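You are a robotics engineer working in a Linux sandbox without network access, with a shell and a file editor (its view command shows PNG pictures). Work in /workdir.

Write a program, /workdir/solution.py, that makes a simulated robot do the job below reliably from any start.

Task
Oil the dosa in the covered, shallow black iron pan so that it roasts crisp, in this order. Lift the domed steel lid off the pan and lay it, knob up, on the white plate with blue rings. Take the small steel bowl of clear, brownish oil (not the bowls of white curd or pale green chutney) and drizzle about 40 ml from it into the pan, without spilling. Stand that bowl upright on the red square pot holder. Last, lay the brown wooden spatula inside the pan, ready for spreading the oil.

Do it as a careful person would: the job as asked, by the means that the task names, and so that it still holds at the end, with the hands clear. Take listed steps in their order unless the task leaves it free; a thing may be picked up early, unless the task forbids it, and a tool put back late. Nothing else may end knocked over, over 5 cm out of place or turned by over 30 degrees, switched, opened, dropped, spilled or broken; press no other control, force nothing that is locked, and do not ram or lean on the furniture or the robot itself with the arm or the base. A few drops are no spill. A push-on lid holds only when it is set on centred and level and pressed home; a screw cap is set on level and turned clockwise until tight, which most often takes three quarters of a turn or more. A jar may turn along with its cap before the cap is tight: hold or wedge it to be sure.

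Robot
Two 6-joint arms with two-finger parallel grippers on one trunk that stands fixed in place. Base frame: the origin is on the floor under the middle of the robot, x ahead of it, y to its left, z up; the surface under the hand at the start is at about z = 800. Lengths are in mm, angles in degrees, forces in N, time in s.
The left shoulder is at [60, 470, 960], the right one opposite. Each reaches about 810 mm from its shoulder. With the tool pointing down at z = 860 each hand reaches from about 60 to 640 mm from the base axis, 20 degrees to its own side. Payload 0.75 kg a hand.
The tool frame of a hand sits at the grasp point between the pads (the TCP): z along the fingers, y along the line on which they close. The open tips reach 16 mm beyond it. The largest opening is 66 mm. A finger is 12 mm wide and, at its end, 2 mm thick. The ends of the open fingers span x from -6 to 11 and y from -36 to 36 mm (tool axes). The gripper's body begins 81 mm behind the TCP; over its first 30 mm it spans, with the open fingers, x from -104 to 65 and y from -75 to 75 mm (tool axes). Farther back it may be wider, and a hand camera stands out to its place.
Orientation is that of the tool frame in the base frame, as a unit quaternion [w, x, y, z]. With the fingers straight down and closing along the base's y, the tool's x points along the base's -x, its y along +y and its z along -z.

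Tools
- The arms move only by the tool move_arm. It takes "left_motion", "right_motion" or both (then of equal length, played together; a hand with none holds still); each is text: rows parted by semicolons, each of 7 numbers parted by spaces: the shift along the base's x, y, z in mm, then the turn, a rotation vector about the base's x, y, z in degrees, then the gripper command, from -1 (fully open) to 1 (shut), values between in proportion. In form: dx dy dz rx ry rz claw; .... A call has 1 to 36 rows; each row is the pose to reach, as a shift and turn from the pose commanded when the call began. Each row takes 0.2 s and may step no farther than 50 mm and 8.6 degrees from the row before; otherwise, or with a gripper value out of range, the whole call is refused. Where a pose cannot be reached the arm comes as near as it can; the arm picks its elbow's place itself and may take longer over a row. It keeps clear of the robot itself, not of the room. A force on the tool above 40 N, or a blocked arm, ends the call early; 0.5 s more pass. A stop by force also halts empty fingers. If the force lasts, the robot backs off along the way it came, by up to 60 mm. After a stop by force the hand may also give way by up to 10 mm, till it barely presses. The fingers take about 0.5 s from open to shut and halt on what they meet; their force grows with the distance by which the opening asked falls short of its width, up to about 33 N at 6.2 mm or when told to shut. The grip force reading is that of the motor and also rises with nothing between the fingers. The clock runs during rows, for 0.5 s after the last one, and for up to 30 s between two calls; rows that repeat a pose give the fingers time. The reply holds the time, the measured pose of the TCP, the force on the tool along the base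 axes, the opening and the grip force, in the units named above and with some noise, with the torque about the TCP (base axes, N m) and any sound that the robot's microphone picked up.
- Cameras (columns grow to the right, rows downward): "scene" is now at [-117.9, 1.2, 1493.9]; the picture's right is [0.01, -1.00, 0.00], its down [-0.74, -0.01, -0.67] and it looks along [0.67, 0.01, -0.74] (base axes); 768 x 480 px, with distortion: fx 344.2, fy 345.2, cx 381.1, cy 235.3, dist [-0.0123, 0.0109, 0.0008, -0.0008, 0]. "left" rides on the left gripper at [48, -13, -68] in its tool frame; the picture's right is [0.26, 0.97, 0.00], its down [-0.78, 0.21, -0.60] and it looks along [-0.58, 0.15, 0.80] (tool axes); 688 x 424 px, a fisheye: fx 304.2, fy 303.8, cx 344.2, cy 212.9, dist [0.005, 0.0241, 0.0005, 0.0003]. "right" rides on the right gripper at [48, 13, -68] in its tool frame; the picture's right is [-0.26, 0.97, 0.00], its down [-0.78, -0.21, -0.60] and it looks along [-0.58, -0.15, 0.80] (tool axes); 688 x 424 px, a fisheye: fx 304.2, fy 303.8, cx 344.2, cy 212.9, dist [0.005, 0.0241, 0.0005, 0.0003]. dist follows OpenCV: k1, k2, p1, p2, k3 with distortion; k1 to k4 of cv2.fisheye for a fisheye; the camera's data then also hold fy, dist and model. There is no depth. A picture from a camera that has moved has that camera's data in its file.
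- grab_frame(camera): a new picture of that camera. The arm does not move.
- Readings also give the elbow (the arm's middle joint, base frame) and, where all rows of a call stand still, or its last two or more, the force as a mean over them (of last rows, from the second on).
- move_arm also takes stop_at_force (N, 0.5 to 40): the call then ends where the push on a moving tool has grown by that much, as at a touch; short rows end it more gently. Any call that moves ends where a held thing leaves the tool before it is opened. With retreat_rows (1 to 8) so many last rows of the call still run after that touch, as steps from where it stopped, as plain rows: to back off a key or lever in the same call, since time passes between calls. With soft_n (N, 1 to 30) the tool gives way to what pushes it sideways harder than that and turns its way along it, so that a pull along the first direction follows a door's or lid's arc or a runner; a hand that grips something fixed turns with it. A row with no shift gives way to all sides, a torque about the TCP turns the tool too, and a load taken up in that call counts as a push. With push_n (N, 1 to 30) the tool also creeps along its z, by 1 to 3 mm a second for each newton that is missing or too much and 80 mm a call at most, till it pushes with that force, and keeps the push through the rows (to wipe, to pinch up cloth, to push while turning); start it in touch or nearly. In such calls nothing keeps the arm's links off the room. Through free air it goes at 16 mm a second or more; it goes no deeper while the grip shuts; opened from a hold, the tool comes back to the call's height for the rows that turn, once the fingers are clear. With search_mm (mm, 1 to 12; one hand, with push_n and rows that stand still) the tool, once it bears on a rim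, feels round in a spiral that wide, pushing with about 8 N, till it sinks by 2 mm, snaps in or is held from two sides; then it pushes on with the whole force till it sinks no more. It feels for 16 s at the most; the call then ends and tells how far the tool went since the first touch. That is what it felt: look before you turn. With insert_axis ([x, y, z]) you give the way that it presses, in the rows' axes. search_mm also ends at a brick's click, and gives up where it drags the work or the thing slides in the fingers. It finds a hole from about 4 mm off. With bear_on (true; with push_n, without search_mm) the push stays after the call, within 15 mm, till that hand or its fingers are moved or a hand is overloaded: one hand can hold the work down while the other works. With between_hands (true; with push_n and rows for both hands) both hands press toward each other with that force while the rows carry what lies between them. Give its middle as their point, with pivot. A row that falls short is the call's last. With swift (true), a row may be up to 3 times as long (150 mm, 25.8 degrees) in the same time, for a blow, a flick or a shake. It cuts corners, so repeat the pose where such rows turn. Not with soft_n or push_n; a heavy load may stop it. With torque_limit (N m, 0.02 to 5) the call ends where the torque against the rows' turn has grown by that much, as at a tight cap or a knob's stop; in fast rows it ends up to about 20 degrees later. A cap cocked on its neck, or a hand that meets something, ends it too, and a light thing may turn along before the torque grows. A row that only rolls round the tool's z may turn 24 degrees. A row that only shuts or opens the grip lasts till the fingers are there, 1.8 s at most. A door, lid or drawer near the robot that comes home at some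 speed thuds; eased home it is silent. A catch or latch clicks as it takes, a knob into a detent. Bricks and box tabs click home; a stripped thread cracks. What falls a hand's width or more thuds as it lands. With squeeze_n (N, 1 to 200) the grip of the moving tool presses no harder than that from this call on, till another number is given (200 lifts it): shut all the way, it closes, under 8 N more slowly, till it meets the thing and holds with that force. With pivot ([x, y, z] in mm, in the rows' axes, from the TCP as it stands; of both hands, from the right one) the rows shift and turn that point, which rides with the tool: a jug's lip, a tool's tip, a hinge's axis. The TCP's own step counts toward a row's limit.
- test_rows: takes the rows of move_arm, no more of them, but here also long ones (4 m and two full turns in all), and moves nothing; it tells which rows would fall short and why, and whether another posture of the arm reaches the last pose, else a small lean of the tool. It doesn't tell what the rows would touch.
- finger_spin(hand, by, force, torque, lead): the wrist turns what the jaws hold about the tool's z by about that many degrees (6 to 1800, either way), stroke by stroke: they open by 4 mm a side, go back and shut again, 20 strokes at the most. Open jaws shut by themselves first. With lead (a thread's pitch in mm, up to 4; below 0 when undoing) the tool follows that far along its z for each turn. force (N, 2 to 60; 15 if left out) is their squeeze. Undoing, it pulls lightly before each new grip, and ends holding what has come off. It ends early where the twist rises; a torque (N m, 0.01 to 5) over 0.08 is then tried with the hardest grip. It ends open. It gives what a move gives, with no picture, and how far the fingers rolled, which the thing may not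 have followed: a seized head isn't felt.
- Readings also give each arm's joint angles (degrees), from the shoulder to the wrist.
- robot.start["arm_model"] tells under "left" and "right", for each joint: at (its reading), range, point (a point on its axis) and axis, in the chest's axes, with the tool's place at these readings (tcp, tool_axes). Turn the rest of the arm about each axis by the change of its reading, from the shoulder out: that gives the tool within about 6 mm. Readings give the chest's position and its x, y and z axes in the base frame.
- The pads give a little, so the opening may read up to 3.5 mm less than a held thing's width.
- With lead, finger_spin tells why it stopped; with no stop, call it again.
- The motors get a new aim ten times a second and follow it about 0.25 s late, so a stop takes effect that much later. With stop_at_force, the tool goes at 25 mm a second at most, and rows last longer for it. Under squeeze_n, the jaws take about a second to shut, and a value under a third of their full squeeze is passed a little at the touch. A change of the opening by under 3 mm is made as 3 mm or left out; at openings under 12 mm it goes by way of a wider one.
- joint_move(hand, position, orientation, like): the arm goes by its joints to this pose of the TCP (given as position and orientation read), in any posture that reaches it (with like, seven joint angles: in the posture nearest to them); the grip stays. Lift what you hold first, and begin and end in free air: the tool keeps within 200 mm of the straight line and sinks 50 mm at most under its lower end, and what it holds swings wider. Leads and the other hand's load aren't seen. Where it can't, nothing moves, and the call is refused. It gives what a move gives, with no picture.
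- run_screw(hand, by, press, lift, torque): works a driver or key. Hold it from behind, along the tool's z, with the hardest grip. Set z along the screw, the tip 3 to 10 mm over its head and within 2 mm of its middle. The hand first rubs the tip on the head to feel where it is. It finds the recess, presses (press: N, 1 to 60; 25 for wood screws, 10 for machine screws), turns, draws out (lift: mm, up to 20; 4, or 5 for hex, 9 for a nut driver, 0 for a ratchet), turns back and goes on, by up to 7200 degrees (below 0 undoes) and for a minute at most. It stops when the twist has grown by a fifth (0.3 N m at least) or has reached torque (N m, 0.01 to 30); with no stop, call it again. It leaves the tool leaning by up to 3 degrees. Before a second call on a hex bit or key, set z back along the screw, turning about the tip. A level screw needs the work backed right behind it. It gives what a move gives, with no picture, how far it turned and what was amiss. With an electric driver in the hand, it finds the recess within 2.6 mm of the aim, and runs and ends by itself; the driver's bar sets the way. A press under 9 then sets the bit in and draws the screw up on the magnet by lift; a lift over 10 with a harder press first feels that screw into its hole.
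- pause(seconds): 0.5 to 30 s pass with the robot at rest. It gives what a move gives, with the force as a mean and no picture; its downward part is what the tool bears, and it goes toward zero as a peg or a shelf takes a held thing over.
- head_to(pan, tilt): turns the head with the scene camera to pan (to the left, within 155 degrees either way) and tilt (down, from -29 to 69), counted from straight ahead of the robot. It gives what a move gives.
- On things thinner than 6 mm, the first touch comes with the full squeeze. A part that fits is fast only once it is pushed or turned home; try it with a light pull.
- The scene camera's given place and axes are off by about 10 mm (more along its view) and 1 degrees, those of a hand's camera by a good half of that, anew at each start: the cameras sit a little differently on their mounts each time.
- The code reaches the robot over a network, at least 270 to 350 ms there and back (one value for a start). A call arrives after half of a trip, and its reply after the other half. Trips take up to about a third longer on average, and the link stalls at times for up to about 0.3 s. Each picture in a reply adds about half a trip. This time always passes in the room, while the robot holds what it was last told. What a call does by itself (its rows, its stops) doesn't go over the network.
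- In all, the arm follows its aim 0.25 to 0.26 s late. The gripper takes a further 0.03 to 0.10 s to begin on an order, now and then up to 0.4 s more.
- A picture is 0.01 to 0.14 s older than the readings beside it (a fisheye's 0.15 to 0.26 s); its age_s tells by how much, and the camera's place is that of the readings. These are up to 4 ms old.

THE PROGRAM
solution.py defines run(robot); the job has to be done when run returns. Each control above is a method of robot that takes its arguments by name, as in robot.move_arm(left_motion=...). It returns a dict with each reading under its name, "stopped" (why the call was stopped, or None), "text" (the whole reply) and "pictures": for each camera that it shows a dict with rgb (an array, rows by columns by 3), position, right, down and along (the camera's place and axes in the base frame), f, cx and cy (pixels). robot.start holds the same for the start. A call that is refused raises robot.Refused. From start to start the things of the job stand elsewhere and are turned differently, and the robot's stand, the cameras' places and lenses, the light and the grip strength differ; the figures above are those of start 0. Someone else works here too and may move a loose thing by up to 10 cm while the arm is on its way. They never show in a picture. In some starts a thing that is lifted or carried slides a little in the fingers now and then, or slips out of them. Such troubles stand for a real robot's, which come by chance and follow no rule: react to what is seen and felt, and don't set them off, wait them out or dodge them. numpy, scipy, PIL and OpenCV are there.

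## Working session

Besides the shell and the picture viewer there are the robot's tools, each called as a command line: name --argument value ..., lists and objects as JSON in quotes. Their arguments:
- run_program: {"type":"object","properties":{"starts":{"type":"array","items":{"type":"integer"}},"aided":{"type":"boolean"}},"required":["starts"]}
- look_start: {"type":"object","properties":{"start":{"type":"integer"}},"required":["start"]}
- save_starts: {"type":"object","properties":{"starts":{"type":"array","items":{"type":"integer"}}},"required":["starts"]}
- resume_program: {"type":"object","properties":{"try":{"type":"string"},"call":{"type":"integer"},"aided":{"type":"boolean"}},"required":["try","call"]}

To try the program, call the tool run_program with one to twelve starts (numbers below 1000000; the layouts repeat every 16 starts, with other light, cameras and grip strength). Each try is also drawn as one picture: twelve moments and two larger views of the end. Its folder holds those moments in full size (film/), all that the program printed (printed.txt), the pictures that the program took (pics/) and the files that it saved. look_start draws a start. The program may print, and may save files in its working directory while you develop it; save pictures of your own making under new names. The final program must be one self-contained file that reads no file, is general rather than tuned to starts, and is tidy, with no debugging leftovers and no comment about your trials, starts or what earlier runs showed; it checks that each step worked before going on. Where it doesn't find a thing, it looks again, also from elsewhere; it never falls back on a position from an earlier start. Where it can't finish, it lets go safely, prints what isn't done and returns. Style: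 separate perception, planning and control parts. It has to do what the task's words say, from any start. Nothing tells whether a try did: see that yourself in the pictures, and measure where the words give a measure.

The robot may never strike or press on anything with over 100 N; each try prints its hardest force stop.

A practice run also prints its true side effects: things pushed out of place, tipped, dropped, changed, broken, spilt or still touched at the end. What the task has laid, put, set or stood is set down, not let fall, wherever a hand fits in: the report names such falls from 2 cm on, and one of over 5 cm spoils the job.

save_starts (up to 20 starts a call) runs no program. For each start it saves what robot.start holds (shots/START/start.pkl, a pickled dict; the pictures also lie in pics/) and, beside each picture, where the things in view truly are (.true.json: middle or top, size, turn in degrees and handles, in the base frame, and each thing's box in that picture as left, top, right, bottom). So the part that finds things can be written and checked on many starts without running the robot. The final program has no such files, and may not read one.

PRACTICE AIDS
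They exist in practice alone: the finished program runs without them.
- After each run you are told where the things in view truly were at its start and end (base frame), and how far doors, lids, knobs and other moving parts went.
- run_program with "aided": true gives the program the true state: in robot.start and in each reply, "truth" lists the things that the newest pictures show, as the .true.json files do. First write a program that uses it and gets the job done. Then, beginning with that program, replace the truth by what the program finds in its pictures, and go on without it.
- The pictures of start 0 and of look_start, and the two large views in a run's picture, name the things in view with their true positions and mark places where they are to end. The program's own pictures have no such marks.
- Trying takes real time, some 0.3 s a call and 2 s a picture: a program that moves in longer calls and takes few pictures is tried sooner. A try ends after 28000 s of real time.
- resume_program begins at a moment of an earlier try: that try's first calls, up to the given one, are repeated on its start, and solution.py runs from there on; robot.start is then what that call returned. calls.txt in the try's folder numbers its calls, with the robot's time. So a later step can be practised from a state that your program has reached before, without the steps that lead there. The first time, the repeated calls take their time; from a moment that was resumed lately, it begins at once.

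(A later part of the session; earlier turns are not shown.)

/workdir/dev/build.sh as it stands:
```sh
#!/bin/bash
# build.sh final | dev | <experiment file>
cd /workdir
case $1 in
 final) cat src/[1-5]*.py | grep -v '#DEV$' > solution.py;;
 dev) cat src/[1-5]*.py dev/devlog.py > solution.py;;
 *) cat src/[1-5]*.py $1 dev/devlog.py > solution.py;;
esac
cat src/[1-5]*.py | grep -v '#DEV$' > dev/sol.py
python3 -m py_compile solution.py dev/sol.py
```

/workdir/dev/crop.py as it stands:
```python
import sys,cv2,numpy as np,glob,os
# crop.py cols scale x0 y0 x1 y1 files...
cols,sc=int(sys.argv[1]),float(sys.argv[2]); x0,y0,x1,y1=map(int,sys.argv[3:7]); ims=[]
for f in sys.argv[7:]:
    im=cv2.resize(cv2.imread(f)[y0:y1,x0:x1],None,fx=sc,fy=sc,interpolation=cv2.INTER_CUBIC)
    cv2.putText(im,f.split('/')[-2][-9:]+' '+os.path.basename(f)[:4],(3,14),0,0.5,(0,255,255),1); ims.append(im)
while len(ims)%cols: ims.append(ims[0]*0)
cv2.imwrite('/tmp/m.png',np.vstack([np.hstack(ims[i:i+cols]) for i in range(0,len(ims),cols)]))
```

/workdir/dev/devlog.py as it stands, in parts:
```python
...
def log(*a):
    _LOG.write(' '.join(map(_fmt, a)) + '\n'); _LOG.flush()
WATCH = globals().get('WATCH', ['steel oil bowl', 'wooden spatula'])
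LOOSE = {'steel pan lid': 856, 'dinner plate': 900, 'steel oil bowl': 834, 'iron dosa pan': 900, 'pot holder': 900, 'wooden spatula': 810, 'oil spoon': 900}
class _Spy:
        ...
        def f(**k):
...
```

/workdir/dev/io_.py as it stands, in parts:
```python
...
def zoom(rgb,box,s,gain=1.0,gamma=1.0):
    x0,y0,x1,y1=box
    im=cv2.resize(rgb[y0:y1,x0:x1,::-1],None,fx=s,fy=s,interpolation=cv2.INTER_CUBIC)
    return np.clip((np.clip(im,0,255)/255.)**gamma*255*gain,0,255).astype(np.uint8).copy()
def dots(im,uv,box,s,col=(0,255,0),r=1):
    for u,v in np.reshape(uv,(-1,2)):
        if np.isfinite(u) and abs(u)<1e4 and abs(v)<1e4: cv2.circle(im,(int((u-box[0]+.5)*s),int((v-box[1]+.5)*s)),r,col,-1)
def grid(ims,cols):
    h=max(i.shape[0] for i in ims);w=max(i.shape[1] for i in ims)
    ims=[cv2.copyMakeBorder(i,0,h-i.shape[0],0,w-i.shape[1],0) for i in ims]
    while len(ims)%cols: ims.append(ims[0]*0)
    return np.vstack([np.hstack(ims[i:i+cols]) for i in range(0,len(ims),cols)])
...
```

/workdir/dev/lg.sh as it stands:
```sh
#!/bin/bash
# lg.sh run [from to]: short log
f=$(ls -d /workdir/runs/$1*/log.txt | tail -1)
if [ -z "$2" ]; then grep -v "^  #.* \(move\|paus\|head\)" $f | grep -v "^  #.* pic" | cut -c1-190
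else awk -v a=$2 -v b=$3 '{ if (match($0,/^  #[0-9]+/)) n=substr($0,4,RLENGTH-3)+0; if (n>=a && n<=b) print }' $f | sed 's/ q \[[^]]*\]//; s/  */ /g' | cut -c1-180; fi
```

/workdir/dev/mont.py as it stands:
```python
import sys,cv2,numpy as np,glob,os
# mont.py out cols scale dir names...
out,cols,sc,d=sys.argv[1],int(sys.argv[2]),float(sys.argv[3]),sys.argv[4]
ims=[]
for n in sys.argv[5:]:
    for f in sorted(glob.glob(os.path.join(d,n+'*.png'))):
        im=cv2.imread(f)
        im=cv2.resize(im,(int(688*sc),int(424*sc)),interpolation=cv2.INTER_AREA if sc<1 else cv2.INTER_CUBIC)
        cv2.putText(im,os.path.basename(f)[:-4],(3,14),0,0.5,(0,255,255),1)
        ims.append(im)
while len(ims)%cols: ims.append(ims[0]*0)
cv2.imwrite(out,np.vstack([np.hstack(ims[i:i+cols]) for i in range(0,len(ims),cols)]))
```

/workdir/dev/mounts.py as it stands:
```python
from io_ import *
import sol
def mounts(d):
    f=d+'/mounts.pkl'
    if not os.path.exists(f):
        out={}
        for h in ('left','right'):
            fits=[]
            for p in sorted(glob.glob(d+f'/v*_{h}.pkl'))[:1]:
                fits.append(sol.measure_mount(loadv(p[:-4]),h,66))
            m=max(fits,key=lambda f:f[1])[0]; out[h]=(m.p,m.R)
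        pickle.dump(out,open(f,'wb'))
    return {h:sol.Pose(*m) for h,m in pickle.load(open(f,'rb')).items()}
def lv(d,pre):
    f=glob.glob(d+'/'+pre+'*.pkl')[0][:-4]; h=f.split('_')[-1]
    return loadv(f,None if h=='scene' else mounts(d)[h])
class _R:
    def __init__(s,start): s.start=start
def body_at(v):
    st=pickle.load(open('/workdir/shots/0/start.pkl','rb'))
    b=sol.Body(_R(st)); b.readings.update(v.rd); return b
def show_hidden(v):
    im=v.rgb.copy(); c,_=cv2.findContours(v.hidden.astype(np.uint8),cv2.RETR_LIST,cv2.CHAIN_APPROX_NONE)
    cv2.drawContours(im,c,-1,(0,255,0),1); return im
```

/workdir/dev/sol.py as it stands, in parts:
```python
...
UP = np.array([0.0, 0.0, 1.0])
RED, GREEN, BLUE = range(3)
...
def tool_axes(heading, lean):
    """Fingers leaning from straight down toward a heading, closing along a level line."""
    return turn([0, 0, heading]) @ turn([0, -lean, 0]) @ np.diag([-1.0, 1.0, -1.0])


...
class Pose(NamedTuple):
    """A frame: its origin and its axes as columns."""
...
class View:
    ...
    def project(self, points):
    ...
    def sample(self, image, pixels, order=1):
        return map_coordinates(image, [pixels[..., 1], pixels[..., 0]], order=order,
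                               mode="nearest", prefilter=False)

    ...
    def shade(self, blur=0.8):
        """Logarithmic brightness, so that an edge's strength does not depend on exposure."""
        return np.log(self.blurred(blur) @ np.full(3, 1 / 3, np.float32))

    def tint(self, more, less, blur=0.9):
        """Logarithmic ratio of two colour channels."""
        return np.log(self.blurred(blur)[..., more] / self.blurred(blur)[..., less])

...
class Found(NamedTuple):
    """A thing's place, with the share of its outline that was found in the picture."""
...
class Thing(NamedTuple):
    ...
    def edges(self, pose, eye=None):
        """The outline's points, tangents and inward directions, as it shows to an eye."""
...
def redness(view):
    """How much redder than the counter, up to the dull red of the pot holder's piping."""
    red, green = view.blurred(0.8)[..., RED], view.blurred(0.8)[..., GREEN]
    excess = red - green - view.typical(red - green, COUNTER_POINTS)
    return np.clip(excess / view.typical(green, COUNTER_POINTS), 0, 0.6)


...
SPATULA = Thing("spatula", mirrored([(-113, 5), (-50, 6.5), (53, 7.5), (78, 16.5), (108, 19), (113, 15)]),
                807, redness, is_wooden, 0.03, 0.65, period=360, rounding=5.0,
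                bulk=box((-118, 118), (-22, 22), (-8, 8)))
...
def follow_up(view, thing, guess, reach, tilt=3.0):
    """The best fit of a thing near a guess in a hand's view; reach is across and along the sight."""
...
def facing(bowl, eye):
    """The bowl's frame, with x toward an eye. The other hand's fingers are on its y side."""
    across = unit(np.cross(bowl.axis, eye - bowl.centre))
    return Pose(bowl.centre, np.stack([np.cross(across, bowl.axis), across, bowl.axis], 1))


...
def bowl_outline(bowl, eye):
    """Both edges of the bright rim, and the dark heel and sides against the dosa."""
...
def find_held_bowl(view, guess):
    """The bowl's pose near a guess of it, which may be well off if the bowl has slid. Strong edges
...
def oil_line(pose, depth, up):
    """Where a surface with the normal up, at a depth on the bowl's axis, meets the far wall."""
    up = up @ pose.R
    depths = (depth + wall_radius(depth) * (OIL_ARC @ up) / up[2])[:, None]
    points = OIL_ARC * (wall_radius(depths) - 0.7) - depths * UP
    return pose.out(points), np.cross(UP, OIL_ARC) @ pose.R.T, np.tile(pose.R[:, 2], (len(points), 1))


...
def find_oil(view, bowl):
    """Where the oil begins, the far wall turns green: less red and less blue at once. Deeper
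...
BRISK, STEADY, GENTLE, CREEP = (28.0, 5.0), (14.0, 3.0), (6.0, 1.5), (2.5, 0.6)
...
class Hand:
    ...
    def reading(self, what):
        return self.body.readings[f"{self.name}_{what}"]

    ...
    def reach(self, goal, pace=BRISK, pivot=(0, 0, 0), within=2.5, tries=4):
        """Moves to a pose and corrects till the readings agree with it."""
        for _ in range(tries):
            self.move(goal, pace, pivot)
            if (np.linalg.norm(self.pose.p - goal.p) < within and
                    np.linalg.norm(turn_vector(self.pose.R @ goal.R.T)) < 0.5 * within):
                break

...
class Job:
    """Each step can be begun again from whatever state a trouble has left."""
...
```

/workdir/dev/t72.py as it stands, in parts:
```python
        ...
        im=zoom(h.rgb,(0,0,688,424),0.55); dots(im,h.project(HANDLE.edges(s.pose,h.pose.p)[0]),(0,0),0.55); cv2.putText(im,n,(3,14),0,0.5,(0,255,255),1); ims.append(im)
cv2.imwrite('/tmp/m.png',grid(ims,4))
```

View /workdir/runs/024_start59/film.png

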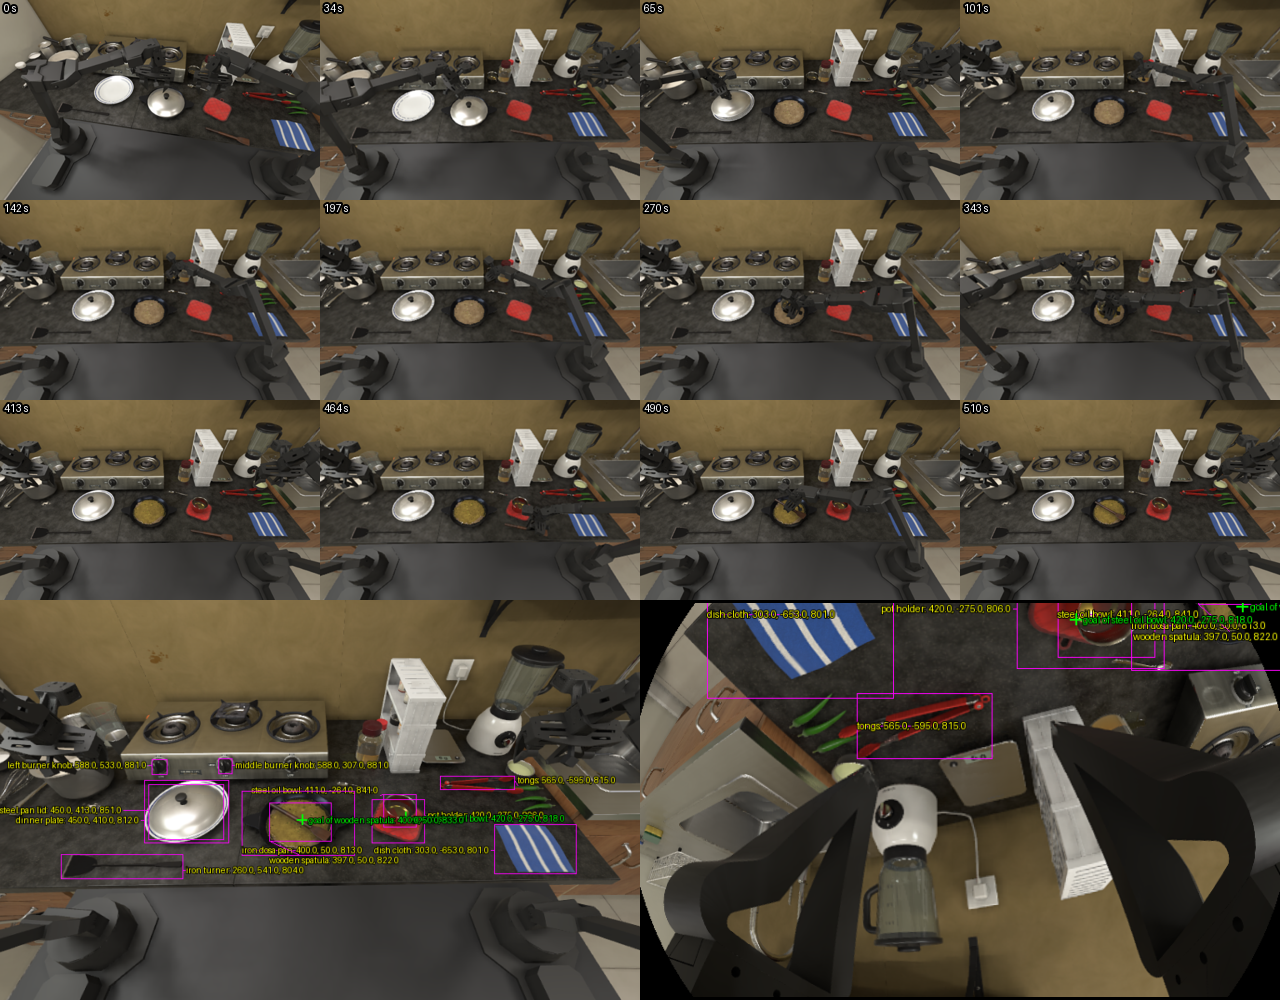

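```bash
cd /workdir && grep -n -B1 "gauge" runs/024_start48/log.txt | grep pic | cut -c1-100; grep -B12 -A12 "TROUBLE" runs/024_start55/log.txt | grep -v "move" | cut -c1-150; dev/lg.sh 024_start48 96 118 | cut -c1-140
```

```text
160-  #133 pic left ('steel oil', [452.0, 82.0, 861.0], 10) ('wooden sp', [303.0, -297.0, 807.0], 0)
164-  #136 pic left ('steel oil', [448.0, 80.0, 858.0], 1) ('wooden sp', [303.0, -297.0, 807.0], 0)
175-  #145 pic left ('steel oil', [448.0, 81.0, 859.0], 3) ('wooden sp', [303.0, -297.0, 807.0], 0)
187-  #154 pic left ('steel oil', [448.0, 81.0, 857.0], 3) ('wooden sp', [303.0, -297.0, 807.0], 0)
  #138 pic scene ('steel oil', [453.0, -392.0, 841.0], 1) ('wooden sp', [271.0, -416.0, 807.0], 0)
located spatula <[ 272.7 -414.3  807. ] tilt [-0. -0.] sup 0.99 yaw 103>
  #140 pic right ('steel oil', [453.0, -392.0, 841.0], 1) ('wooden sp', [271.0, -416.0, 807.0], 0)
sighted spatula <[ 259.  -422.1  813.9] tilt [ 0.1 -0.3] sup 0.71 yaw 106>
  #143 pic right ('steel oil', [453.0, -392.0, 841.0], 1) ('wooden sp', [271.0, -416.0, 807.0], 0)
homing spatula <[ 263.7 -417.2  806.8] tilt [ 0.1 -0.2] sup 0.62 yaw 107>
  #145 pic right ('steel oil', [453.0, -392.0, 841.0], 1) ('wooden sp', [271.0, -416.0, 807.0], 0)
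homing spatula <[ 268.8 -420.2  808.3] tilt [ 0.2 -0.2] sup 0.65 yaw 107>
TROUBLE the spatula is not where it was seen
  #148 pic scene ('steel oil', [453.0, -392.0, 841.0], 1) ('wooden sp', [271.0, -416.0, 807.0], 0)
followed pan with the dosa <[397.1  10.2 806. ] tilt [-0.2 -0.1] sup 0.96 yaw 0>
  #149 pic scene ('steel oil', [453.0, -392.0, 841.0], 1) ('wooden sp', [271.0, -416.0, 807.0], 0)
located spatula <[ 273.3 -415.2  807. ] tilt [-0.  0.] sup 0.98 yaw 104>
  #151 pic right ('steel oil', [453.0, -392.0, 841.0], 1) ('wooden sp', [271.0, -416.0, 807.0], 0)
sighted spatula <[ 259.6 -423.5  812.8] tilt [ 0.3 -0.6] sup 0.72 yaw 106>
  #154 pic right ('steel oil', [453.0, -392.0, 841.0], 1) ('wooden sp', [271.0, -416.0, 807.0], 0)
 #96 move r 3 t 189.3 [651.8, -66.4, 849.6] hd 45.5 lean 44.3 yz -1.6 F [-6.1, -4.5, 5.5] w 7.7 33.5 stops so far: 4, the hardest at 40 N
 #97 move r 6 t 191.4 [649.7, -66.5, 850.2] hd 45.3 lean 43.6 yz -7.6 F [32.4, 21.3, -6.9] w 6.3 33.0 stops so far: 4, the hardest at 40 N
 #98 move r 4 t 193.4 [651.2, -66.4, 859.2] hd 45.5 lean 44.5 yz -8.4 F [8.1, 5.3, -1.9] w 6.3 32.7 stopped in row 4 (right hand): the force
 #99 move r 2 t 194.7 [650.8, -66.5, 858.7] hd 45.5 lean 44.4 yz -8.5 F [13.1, 7.3, -8.4] w 6.3 33.7 stops so far: 5, the hardest at 40 N
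 #100 move r 2 t 195.9 [651.5, -66.8, 859.4] hd 45.9 lean 44.6 yz -8.4 F [29.3, 20.3, -7.9] w 6.3 32.6 stops so far: 5, the hardest at 40 N
 #101 move r 2 t 197.2 [651.5, -67.3, 859.6] hd 45.9 lean 44.4 yz -8.3 F [-1.0, -1.8, -11.5] w 6.3 32.6 stops so far: 5, the hardest at 40 N
 #102 move r 5 t 199.1 [654.1, -66.4, 879.6] hd 45.5 lean 44.6 yz -8.6 F [2.5, 0.8, -12.3] w 6.3 33.2 stops so far: 5, the hardest at 40 N
 #103 move r 5 t 200.5 [650.8, -68.1, 871.9] hd 45.5 lean 44.0 yz -8.2 F [-21.7, -14.7, -4.3] w 6.3 32.6 stopped in row 3 (right hand): the 
 #104 move r 4 t 202.2 [651.4, -67.5, 866.6] hd 45.6 lean 44.8 yz -8.5 F [5.9, 4.2, 3.9] w 6.3 33.0 stops so far: 6, the hardest at 40 N
 #105 move r 4 t 203.9 [651.7, -66.1, 874.1] hd 45.9 lean 44.5 yz -8.4 F [-0.4, 0.3, -9.1] w 6.3 33.3 stops so far: 6, the hardest at 40 N
 #106 move r 4 t 205.6 [647.6, -69.4, 857.6] hd 45.9 lean 43.8 yz -8.2 F [29.8, 18.4, -5.7] w 6.3 32.9 stops so far: 6, the hardest at 40 N
 #107 move r 5 t 207.5 [646.8, -66.3, 873.9] hd 46.1 lean 44.4 yz -8.3 F [-1.2, -1.3, -12.7] w 6.3 32.9 stops so far: 6, the hardest at 40 N
 #108 move r 4 t 209.2 [642.2, -67.5, 863.8] hd 46.2 lean 44.3 yz -8.3 F [29.8, 19.8, -7.6] w 4.9 33.0 stops so far: 6, the hardest at 40 N
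 #109 move r 4 t 210.8 [643.0, -67.0, 875.8] hd 45.6 lean 44.6 yz -8.3 F [-1.5, -1.5, -12.2] w 4.9 33.1 stops so far: 6, the hardest at 40 N
 #110 move r 4 t 212.5 [635.2, -68.9, 855.3] hd 46.0 lean 43.9 yz -8.4 F [21.7, 13.2, -4.0] w 4.9 33.0 stops so far: 6, the hardest at 40 N
 #111 move r 6 t 214.6 [637.1, -65.6, 884.4] hd 45.7 lean 44.8 yz -8.4 F [4.3, 1.5, -12.3] w 4.9 33.1 stops so far: 6, the hardest at 40 N
 #112 move r 6 t 216.7 [625.9, -71.2, 853.7] hd 46.4 lean 43.9 yz -8.5 F [22.6, 14.9, -3.1] w 4.9 32.5 stops so far: 6, the hardest at 40 N
MOVED 113 oil spoon [619.0, -151.0, 809.0] [610.0, -151.0, 807.0] 85.0 85.0
 #113 move r 5 t 218.6 [625.7, -69.8, 878.6] hd 45.5 lean 45.0 yz -8.3 F [-0.1, -0.1, -12.2] w 4.9 33.1 stops so far: 6, the hardest at 40 N
 #114 move r 5 t 220.5 [604.3, -68.4, 885.5] hd 45.1 lean 45.4 yz -9.0 F [25.4, 17.3, -7.0] w 4.9 33.5 stops so far: 6, the hardest at 40 N
 #115 move r 6 t 222.6 [578.4, -69.9, 883.8] hd 44.2 lean 44.9 yz -8.9 F [22.3, 16.4, -7.3] w 4.9 32.6 stops so far: 6, the hardest at 40 N
 #116 move r 5 t 224.4 [554.7, -68.7, 887.7] hd 44.4 lean 45.0 yz -8.7 F [14.5, 10.8, -8.5] w 4.9 33.1 stops so far: 6, the hardest at 40 N
 #117 move r 6 t 226.6 [528.5, -72.2, 887.6] hd 48.8 lean 44.6 yz -8.4 F [18.8, 15.3, -7.4] w 4.9 33.0 stops so far: 6, the hardest at 40 N
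 #118 move r 7 t 228.8 [500.8, -75.6, 887.9] hd 57.3 lean 45.3 yz -7.9 F [13.9, 12.4, -10.3] w 4.9 32.9 stops so far: 6, the hardest at 40 N
```

```bash
cd /workdir && cat > dev/t73.py <<'E'
from mounts import *
from sol import *
import sol
ims=[]
d='runs/024_start48'
for n in ('v133','v136'):
    v=lv(d,n); t=v.truth['steel oil bowl']
    b=find_held_bowl(v,Found(np.array(t['centre'],float)+[0,0,31],UP,0.0)); o=find_oil(v,b); print(b.centre,b.axis,b.support,o)
    c=v.project(b.centre).astype(int); box=(c[0]-90,max(c[1]-90,0),c[0]+90,c[1]+70)
    im=zoom(v.rgb,box,4,1.3); ims.append(im.copy())
    dots(im,v.project(bowl_outline(b,v.pose.p)[0]),box,4); dots(im,v.project(oil_line(facing(b,v.pose.p),o.depth,o.up)[0]),box,4,(0,0,255)); ims.append(im)
    pose, tints = facing(b, v.pose.p), (v.tint(GREEN, RED), v.tint(GREEN, BLUE))
    depths=np.arange(10,40,1.0)
    px=v.project(np.array([oil_line(pose,dd,UP)[0] for dd in depths]))
    for t_ in tints+(v.shade(),): print(np.round(100*np.mean(v.sample(t_,px),1)).astype(int))
cv2.imwrite('/tmp/m.png',cv2.resize(grid(ims,4),None,fx=.55,fy=.55,interpolation=cv2.INTER_AREA))
ims=[]
d='runs/024_start55'
for n,g in (('v140',(259,-422,813.9)),('v143',(263.7,-417.2,806.8)),('v145',(268.8,-420.2,808.3))):
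    v=lv(d,n); f=follow_up(v,SPATULA,Found(np.array(g),UP,0,106),(12,8),1); print(f.centre,f.support)
    im=zoom(v.rgb,(0,0,688,424),0.75); dots(im,v.project(SPATULA.edges(f.pose,v.pose.p)[0]),(0,0),0.75); ims.append(im)
    r=redness(v); ims.append(cv2.resize(cv2.cvtColor((r/0.6*255).astype(np.uint8),cv2.COLOR_GRAY2BGR),None,fx=.75,fy=.75))
cv2.imwrite('/tmp/m2.png',grid(ims[::2]+ims[1::2],3))
E
python3 -c "import sys; sys.path.insert(0,'dev'); exec(open('dev/t73.py').read())"
```

```text
[451.1  83.6 888. ] [-0.1 -0.2  1. ] 0.8919282058189655 Oil(depth=np.float64(27.58090987474876), up=array([ 0., -0.,  1.]), tinge=np.float32(0.039019912))
[ 0 -1 -1 -2 -2 -2 -2 -2 -2 -2 -2 -2 -1 -1  0  0  1  3  3  3  1  0 -1 -2 -3 -4 -5 -6 -7 -7]
[ 7  9 11 12 13 13 13 13 12 12 11 10  9  8  8  9 14 24 39 55 67 74 77 78 79 79 80 80 79 76]
[472 465 454 447 444 443 442 440 438 438 439 440 440 439 439 439 436 428 419 413 412 413 413 412 410 408 406 402 399 395]
[449.6  85.7 885.2] [ 0. -0.  1.] 0.836761264143319 Oil(depth=np.float64(22.828892207927602), up=array([ 0., -0.,  1.]), tinge=np.float32(0.0462559))
[ 0  0  0  0  0  1  1  1  1  1  1  2  3  4  6  6  5  4  2  1  0 -1 -2 -2 -3 -3 -4 -4 -5 -6]
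[ 6  5  5  5  4  4  4  3  3  3  3  4  5  8 11 14 17 19 20 21 22 23 23 23 22 22 21 21 22 25]
[450 451 452 453 454 455 455 456 457 458 458 456 451 442 435 431 431 431 430 429 427 425 422 419 416 413 410 408 407 409]
[ 265.6 -430.5  807.4] 0.6974325447439034
[ 267.3 -422.4  804.6] 0.6433150036500233
[ 271.1 -421.9  806.5] 0.6066318040483454
```

View /tmp/m.png

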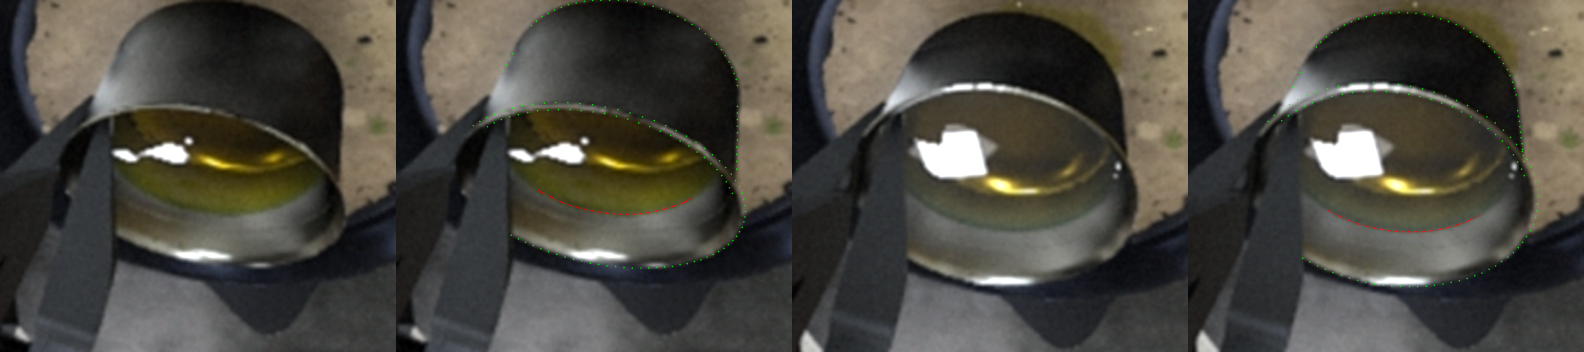

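View /tmp/m2.png

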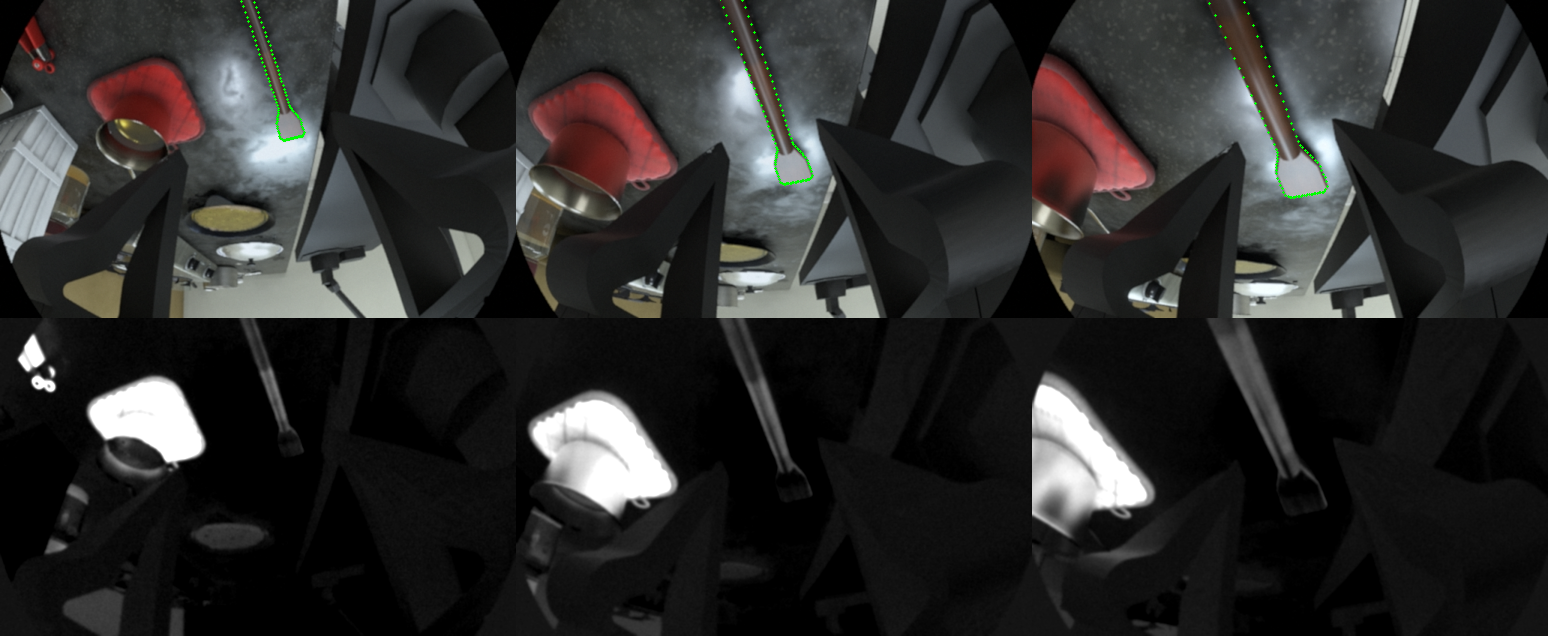

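```bash
cd /workdir && python3 dev/crop.py 4 1.2 180 0 500 260 runs/024_start48/v133_left.png runs/024_start48/v136_left.png runs/024_start48/v145_left.png runs/024_start48/v154_left.png $(grep -B1 gauge runs/024_start51/log.txt | grep pic | awk '{printf "runs/024_start51/v%03d_left.png ", substr($1,2)}'); dev/lg.sh 024_start48 128 137 | cut -c1-150
```

```text
 #128 move r 2 t 247.7 [406.4, 106.7, 879.5] hd 61.1 lean 44.2 yz -8.4 F [11.7, 22.5, -5.8] w 4.2 32.8 stops so far: 6, the hardest at 40 N
 #129 pic scene ('steel oil', [453.0, 81.0, 858.0], 10) ('wooden sp', [303.0, -297.0, 807.0], 0)
in hand None [447.2 87.4 887. ] [ 10.8 -14.4 -5.1]
followed pan with the dosa <[436.8 71.9 806. ] tilt [ 0. -0.] sup 0.93 yaw 0>
 #130 move l 36 t 257.0 [478.6, 167.2, 969.5] hd -107.0 lean 26.9 yz -2.6 F [-19.0, 10.2, -5.1] w 65.1 0.2 stops so far: 6, the hardest at 40 N
 #131 move l 2 t 258.2 [479.9, 162.7, 968.3] hd -108.2 lean 26.9 yz -2.9 F [-21.6, 10.4, -4.3] w 65.1 0.2 stops so far: 6, the hardest at 40 N
 #132 move l 3 t 259.7 [483.3, 161.3, 981.4] hd -108.5 lean 26.9 yz -0.4 F [12.5, -4.4, -1.2] w 65.1 0.1 stops so far: 6, the hardest at 40 N
 #133 pic left ('steel oil', [452.0, 82.0, 861.0], 10) ('wooden sp', [303.0, -297.0, 807.0], 0)
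gauge <[451.8 83.1 888.4] tilt [-4.6 -9.4] sup 0.88 yaw 0> off [ 5.3 -4.9 -1.3] read [0.1 0. ] depth 27.4 [ 0.5 -0.2] 0.04
 #134 move r 9 t 267.9 [406.5, 105.8, 880.6] hd 60.9 lean 34.2 yz -8.4 F [-14.7, -27.7, -3.4] w 4.2 32.9 stops so far: 6, the hardest at 40 N
 #135 move r 2 t 269.2 [406.7, 107.0, 880.2] hd 60.9 lean 34.2 yz -8.4 F [-15.1, -28.9, -2.8] w 3.8 33.2 stops so far: 6, the hardest at 40 N
 #136 pic left ('steel oil', [448.0, 80.0, 858.0], 1) ('wooden sp', [303.0, -297.0, 807.0], 0)
gauge <[450.1 85.1 885.4] tilt [ 0.2 -0.2] sup 0.81 yaw 0> off [ 2.4 -2.7 -1.7] read [-0.3 -0.1] depth 22.61 [ 1.1 -0.3] 0.05
 #137 pic scene ('steel oil', [448.0, 81.0, 858.0], 1) ('wooden sp', [303.0, -297.0, 807.0], 0)
followed pan with the dosa <[436.9 72.4 806. ] tilt [ 0. -0.] sup 0.93 yaw 0>
```

View /tmp/m.png

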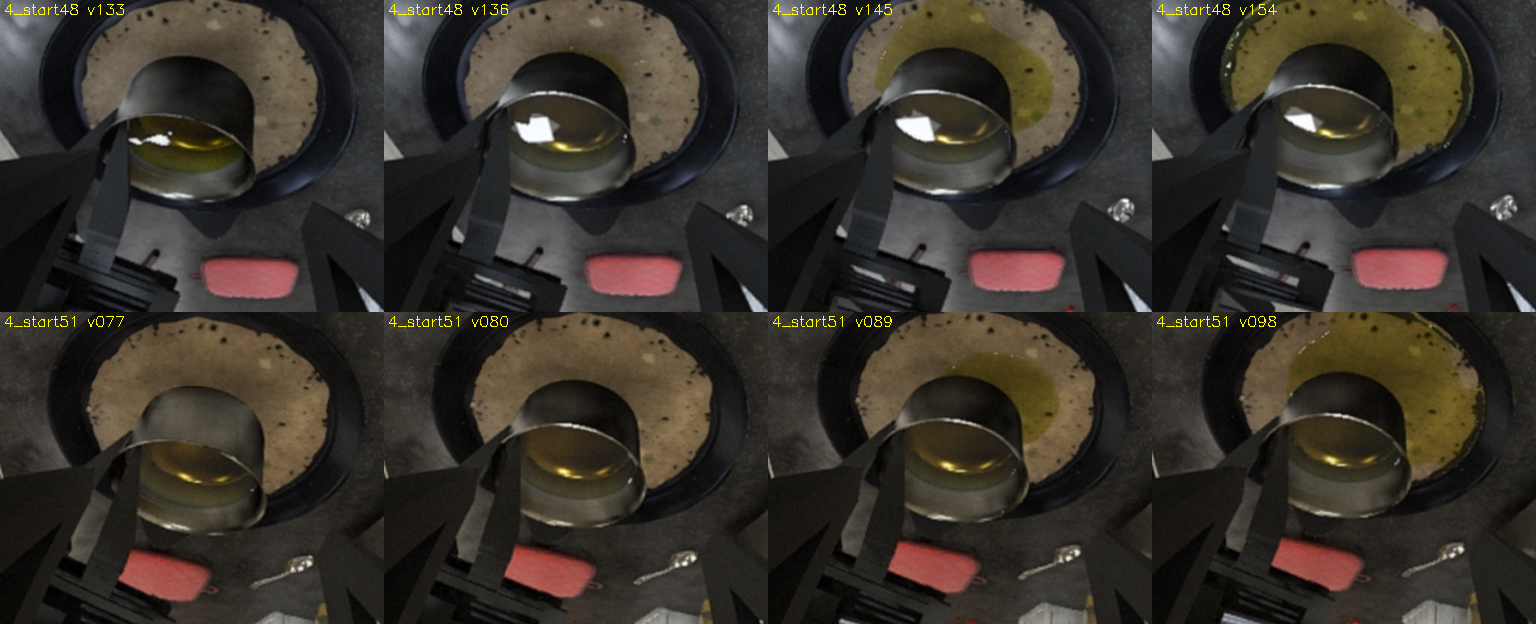

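```bash
cd /workdir && sed -n 126,138p runs/024_start48/calls.txt | cut -c1-260; python3 - <<'E'
import pickle,numpy as np
for n in ('v129_scene','v133_left','v136_left','v137_scene'):
    p,rd,t=pickle.load(open(f'runs/024_start48/{n}.pkl','rb'))
    print(n,rd['time'],rd['right_position'],rd['right_orientation'],rd['right_ft_force'],rd['right_grip_width'],rd['right_joint angles'],'L',rd['left_position'],p.get('age_s'),[(o['centre'],o['tilt'],o['yaw']) for o in t if o['name']=='steel oil bowl'])
E
ls runs/024_start48/film; python3 dev/crop.py 2 2 220 100 560 330 runs/024_start48/v129_scene.png runs/024_start48/v137_scene.png
```

```text
126 244.4 s move_arm
127 246.3 s move_arm
128 247.7 s move_arm
129 248.1 s grab_frame
130 257.0 s move_arm
131 258.2 s move_arm
132 259.7 s move_arm
133 260.1 s grab_frame
134 267.9 s move_arm
135 269.2 s move_arm
136 269.6 s grab_frame
137 275.1 s grab_frame
138 279.5 s move_arm
v129_scene 247.7 [406.4, 106.7, 879.5] [0.353, -0.494, 0.784, 0.129] [11.7, 22.5, -5.8] 4.2 [60.8, 45.1, 0.0, 65.8, -13.6, 25.9, 6.2] L [305.5, 459.9, 1131.0] 0.019 [([453.0, 81.0, 858.0], 10, -73.0)]
v133_left 259.7 [405.7, 107.2, 882.3] [0.355, -0.494, 0.783, 0.131] [4.2, 7.8, -5.7] 4.2 [60.8, 44.8, 0.0, 65.9, -13.5, 25.9, 6.2] L [483.3, 161.3, 981.4] 0.241 [([452.0, 82.0, 861.0], 10, -73.0)]
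v136_left 269.2 [406.7, 107.0, 880.2] [0.282, -0.502, 0.813, 0.084] [-15.1, -28.9, -2.8] 3.8 [61.1, 50.5, 0.0, 51.0, -10.2, 45.5, 2.8] L [483.5, 160.9, 984.4] 0.233 [([448.0, 80.0, 858.0], 1, -74.0)]
v137_scene 269.2 [406.7, 107.0, 880.2] [0.282, -0.502, 0.813, 0.084] [-15.1, -28.9, -2.8] 3.8 [61.1, 50.5, 0.0, 51.0, -10.2, 45.5, 2.8] L [483.5, 160.9, 984.4] 0.028 [([448.0, 81.0, 858.0], 1, -74.0)]
00_0s.png
01_34s.png
02_62s.png
03_80s.png
04_106s.png
05_152s.png
06_217s.png
07_293s.png
08_390s.png
09_396s.png
10_461s.png
11_484s.png
```

View /tmp/m.png

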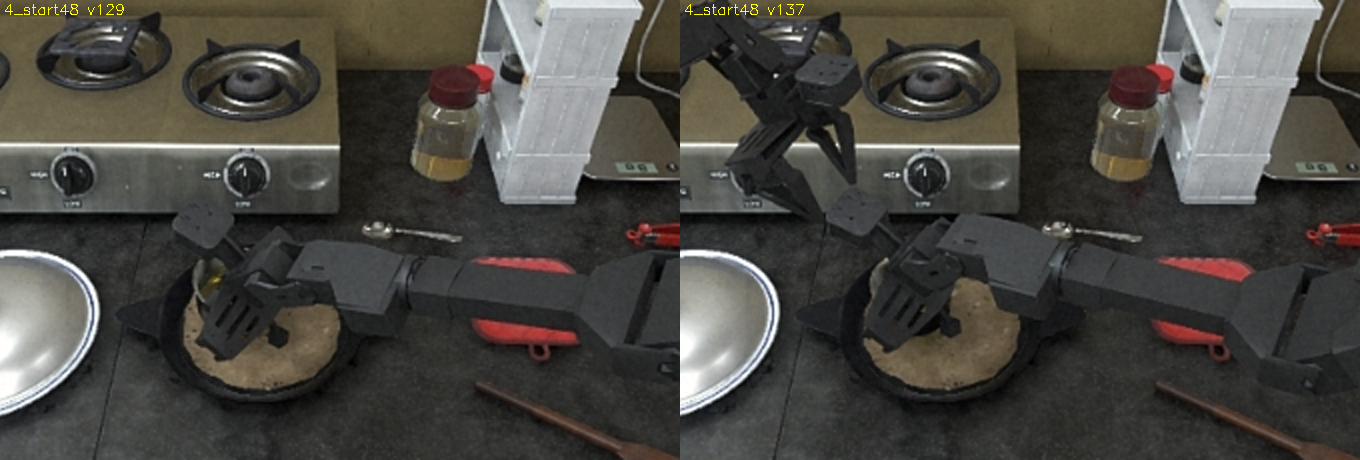

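```bash
cd /workdir && cat > dev/e24.py <<'E'

def run(robot):
    job = Job(robot); L, R = job.left, job.right
    def show(tag):
        log(tag, 'R', R.pose.p, R.reading('ft_force'), R.opening, R.reading('joint angles'), 'L', L.pose.p, L.reading('elbow'))
    job.body.call('pause', seconds=0.5); show('start')
    goal = Pose(np.array([483.5, 160.9, 983.0]), tool_axes(-108.3, 27))
    _call = job.body.call
    def call(tool, **k):
        r = _call(tool, **k); show(tool); job.robot_pic(); return r
    job.robot_pic = lambda: (robot.grab_frame(camera='left'), robot.grab_frame(camera='right'))
    job.body.call = call
    L.reach(goal, STEADY, within=8, tries=2)
    for _ in range(4): job.body.call('pause', seconds=0.5)
E
dev/build.sh dev/e24.py; dev/lg.sh 024_start51 72 78 | cut -c1-150
```

```text
 #72 move r 5 t 146.0 [342.6, 39.4, 882.7] hd 80.9 lean 43.0 yz -11.2 F [-7.2, -15.1, 1.0] w 5.0 25.0 
 #73 move r 2 t 147.2 [343.6, 40.7, 884.6] hd 80.8 lean 43.2 yz -11.2 F [-9.2, -14.3, -0.8] w 5.0 25.5 
 #74 pic scene ('steel oil', [394.0, 26.0, 865.0], 5) ('wooden sp', [266.0, -354.0, 807.0], 0)
in hand None [388. 35.1 892.4] [ 1. 4.4 -3. ]
followed pan with the dosa <[397.7 4.4 806. ] tilt [-0. -0.] sup 0.89 yaw 0>
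 #75 move l 30 t 155.4 [385.9, 125.2, 982.1] hd -83.9 lean 29.0 yz -2.1 F [-12.8, 8.5, -3.6] w 64.4 0.1 
 #76 move l 2 t 156.6 [388.8, 124.0, 992.7] hd -83.9 lean 29.2 yz -0.8 F [0.8, -0.4, -8.1] w 64.4 0.0 
 #77 pic left ('steel oil', [395.0, 27.0, 866.0], 6) ('wooden sp', [266.0, -354.0, 807.0], 0)
gauge <[399.8 28.3 900.8] tilt [-2.3 -5.7] sup 0.81 yaw 0> off [11.2 -8.4 7. ] read [-0.4 -0.2] depth 21.47 [-0.3 -0.1] 0.05
 #78 move r 6 t 164.6 [341.4, 36.0, 882.4] hd 84.7 lean 37.0 yz -9.6 F [-11.0, -16.1, -1.4] w 5.0 25.4 
```

resume_program --try "024_start48" --call 129 --aided true

```text
start 48: the program ran to its end; ended at 272 s after 19 calls; force stops 6, the hardest at 40 N; side effects: spilled 24 ml or g; oil bowl is still touched; something was spilt; picture: runs/025_start48/film.png
truly, at the start (base frame, mm): steel pan lid middle [450.0, 50.0, 852.0], turned -90.0 degrees; dinner plate middle [430.0, 370.0, 812.0], turned -90.0 degrees; steel oil bowl middle [738.0, -116.0, 831.0], turned -90.0 degrees; iron dosa pan middle [450.0, 50.0, 813.0], turned -90.0 degrees; pot holder middle [478.0, -285.0, 806.0], turned 89.0 degrees; wooden spatula middle [303.0, -297.0, 807.0], turned -121.0 degrees; right burner knob middle [638.0, 76.0, 881.0], turned to 0.0 degrees (shut 0.0, open 170.0); middle burner knob middle [638.0, 307.0, 881.0], turned to 0.0 degrees (shut 0.0, open 170.0); oil spoon middle [615.0, -150.0, 807.0], turned 82.0 degrees
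truly, at the end (base frame, mm): steel pan lid middle [434.0, 374.0, 851.0], turned -91.0 degrees; dinner plate middle [430.0, 373.0, 812.0], turned -89.0 degrees; steel oil bowl middle [452.0, 82.0, 863.0], turned -73.0 degrees; iron dosa pan middle [450.0, 50.0, 813.0], turned -90.0 degrees; pot holder middle [478.0, -285.0, 806.0], turned 89.0 degrees; wooden spatula middle [303.0, -297.0, 807.0], turned -121.0 degrees; ragi dosa middle [450.0, 50.0, 805.0], its own corners [[420.0, 142.0, 805.0], [354.0, 38.0, 805.0], [462.0, -45.0, 805.0], [546.0, 52.0, 805.0]], 100% lying open; right burner knob middle [638.0, 76.0, 881.0], turned to 0.0 degrees (shut 0.0, open 170.0); middle burner knob middle [638.0, 307.0, 881.0], turned to 0.0 degrees (shut 0.0, open 170.0); oil spoon middle [610.0, -151.0, 807.0], turned 85.0 degrees; low pan support middle [828.0, 77.0, 925.0], turned -45.0 degrees; burner head middle [828.0, 77.0, 913.0], turned -90.0 degrees; drip tray middle [828.0, 77.0, 905.0], turned -70.0 degrees; left burner knob middle [638.0, 533.0, 881.0], turned to 0.0 degrees (shut 0.0, open 170.0); square trivet middle [891.0, 311.0, 945.0], turned -93.0 degrees; left pot cupboard door middle [289.0, 123.0, 458.0], turned to 0.0 degrees (shut 0.0, open 108.0)
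truly, parts that move: right burner knob turns from 0 (shut) to 170 (open) degrees: 0 at the start, 0 to 0 on the way, 0 at the end; middle burner knob turns from 0 (shut) to 170 (open) degrees: 0 at the start, 0 to 0 on the way, 0 at the end; left burner knob turns from 0 (shut) to 170 (open) degrees: 0 at the start, 0 to 0 on the way, 0 at the end; spice rack drawer slides from 0 (shut) to 70 (open) mm: 0 at the start, 0 to 0 on the way, 0 at the end; left pot cupboard door turns from 0 (shut) to 108 (open) degrees: 0 at the start, 0 to 0 on the way, 0 at the end
```

```bash
cd /workdir && grep -v "pic" runs/025_start48/log.txt | grep -v "^  #" | cut -c1-190; grep "pic left" runs/025_start48/log.txt | cut -c1-70; python3 dev/mont.py /tmp/m.png 4 0.55 runs/025_start48 v003 v004 v006 v007 v009 v010 v018 v019
```

```text
start R [406.3 106.7 879.9] [7.4, 14.1, -6.5] 4.2 [60.8, 45.0, 0.0, 65.8, -13.5, 25.9, 6.2] L [ 305.6  459.9 1131.2] [-54.1, 481.0, 1244.0]
move_arm R [405.8 106.8 881.9] [4.7, 10.2, -6.3] 4.2 [60.8, 44.8, 0.0, 65.9, -13.5, 25.9, 6.2] L [480.9 165.8 977.2] [243.0, 381.8, 1189.1]
move_arm R [405.7 107.1 882.2] [5.3, 8.7, -6.2] 4.2 [60.8, 44.8, 0.0, 65.9, -13.5, 25.9, 6.2] L [482.9 161.2 976. ] [247.2, 378.1, 1184.0]
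pause R [405.7 107.1 882.9] [3.4, 7.5, -6.5] 4.2 [60.8, 44.7, 0.0, 65.9, -13.5, 25.8, 6.2] L [483.  161.  975.9] [247.2, 378.1, 1184.0]
pause R [405.7 107.4 883.6] [3.9, 7.4, -6.0] 4.2 [60.8, 44.7, 0.0, 65.9, -13.5, 25.8, 6.2] L [483.  160.8 975.8] [247.2, 378.1, 1184.0]
pause R [405.8 107.4 884. ] [3.4, 6.5, -5.8] 4.2 [60.8, 44.6, 0.0, 65.9, -13.5, 25.8, 6.2] L [483.  160.7 975.7] [247.2, 378.1, 1184.0]
pause R [405.8 107.5 884.5] [3.5, 6.3, -5.5] 4.2 [60.8, 44.6, 0.0, 65.9, -13.5, 25.8, 6.2] L [483.  160.7 975.3] [247.2, 378.1, 1184.0]
  #3 pic left ('steel oil', [453.0, 82.0, 860.0], 10) ('wooden sp', [3
  #6 pic left ('steel oil', [452.0, 82.0, 861.0], 10) ('wooden sp', [3
  #9 pic left ('steel oil', [452.0, 82.0, 861.0], 10) ('wooden sp', [3
  #12 pic left ('steel oil', [452.0, 82.0, 862.0], 10) ('wooden sp', [
  #15 pic left ('steel oil', [452.0, 82.0, 862.0], 11) ('wooden sp', [
  #18 pic left ('steel oil', [452.0, 82.0, 863.0], 11) ('wooden sp', [
```

View /tmp/m.png

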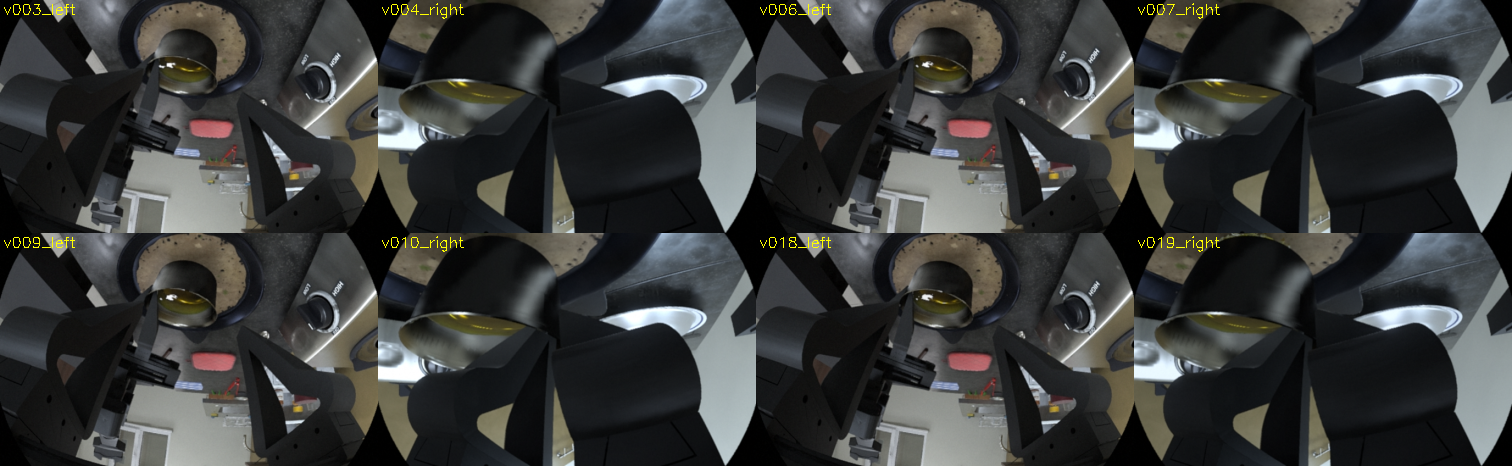

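```bash
cd /workdir && python3 dev/crop.py 3 2 220 0 480 220 runs/025_start48/v003_left.png runs/025_start48/v006_left.png runs/025_start48/v009_left.png runs/025_start48/v012_left.png runs/025_start48/v015_left.png runs/025_start48/v018_left.png; grep "^  #" runs/025_start48/log.txt | grep -v pic | cut -c1-220
```

```text
  #1 paus r 1 t 249.6 [406.3, 106.7, 879.9] hd 61.0 lean 44.2 yz -8.4 F [7.4, 14.1, -6.5] w 4.2 33.2 q [61, 45, 66, -14, 26, 6]  stops so far: 6, the hardest at 40 N
  #2 move l 36 t 257.7 [480.9, 165.8, 977.2] hd -106.7 lean 27.3 yz -1.4 F [-19.4, 9.7, -5.3] w 65.1 0.1 q [26, 30, 66, 27, 81, -84]  stops so far: 6, the hardest at 40 N
  #5 move l 2 t 260.0 [482.9, 161.2, 976.0] hd -108.0 lean 27.2 yz -1.2 F [-16.8, 9.2, -2.9] w 65.1 0.1 q [26, 32, 64, 27, 82, -85]  stops so far: 6, the hardest at 40 N
  #8 paus r 1 t 262.6 [405.7, 107.1, 882.9] hd 61.0 lean 44.5 yz -8.3 F [3.4, 7.5, -6.5] w 4.2 33.5 q [61, 45, 66, -14, 26, 6]  stops so far: 6, the hardest at 40 N
  #11 paus r 1 t 265.2 [405.7, 107.4, 883.6] hd 61.0 lean 44.5 yz -8.3 F [3.9, 7.4, -6.0] w 4.2 33.2 q [61, 45, 66, -14, 26, 6]  stops so far: 6, the hardest at 40 N
  #14 paus r 1 t 267.7 [405.8, 107.4, 884.0] hd 61.0 lean 44.6 yz -8.3 F [3.4, 6.5, -5.8] w 4.2 33.5 q [61, 45, 66, -14, 26, 6]  stops so far: 6, the hardest at 40 N
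  #17 paus r 1 t 270.3 [405.8, 107.5, 884.5] hd 61.0 lean 44.6 yz -8.3 F [3.5, 6.3, -5.5] w 4.2 33.0 q [61, 45, 66, -14, 26, 6]  stops so far: 6, the hardest at 40 N
```

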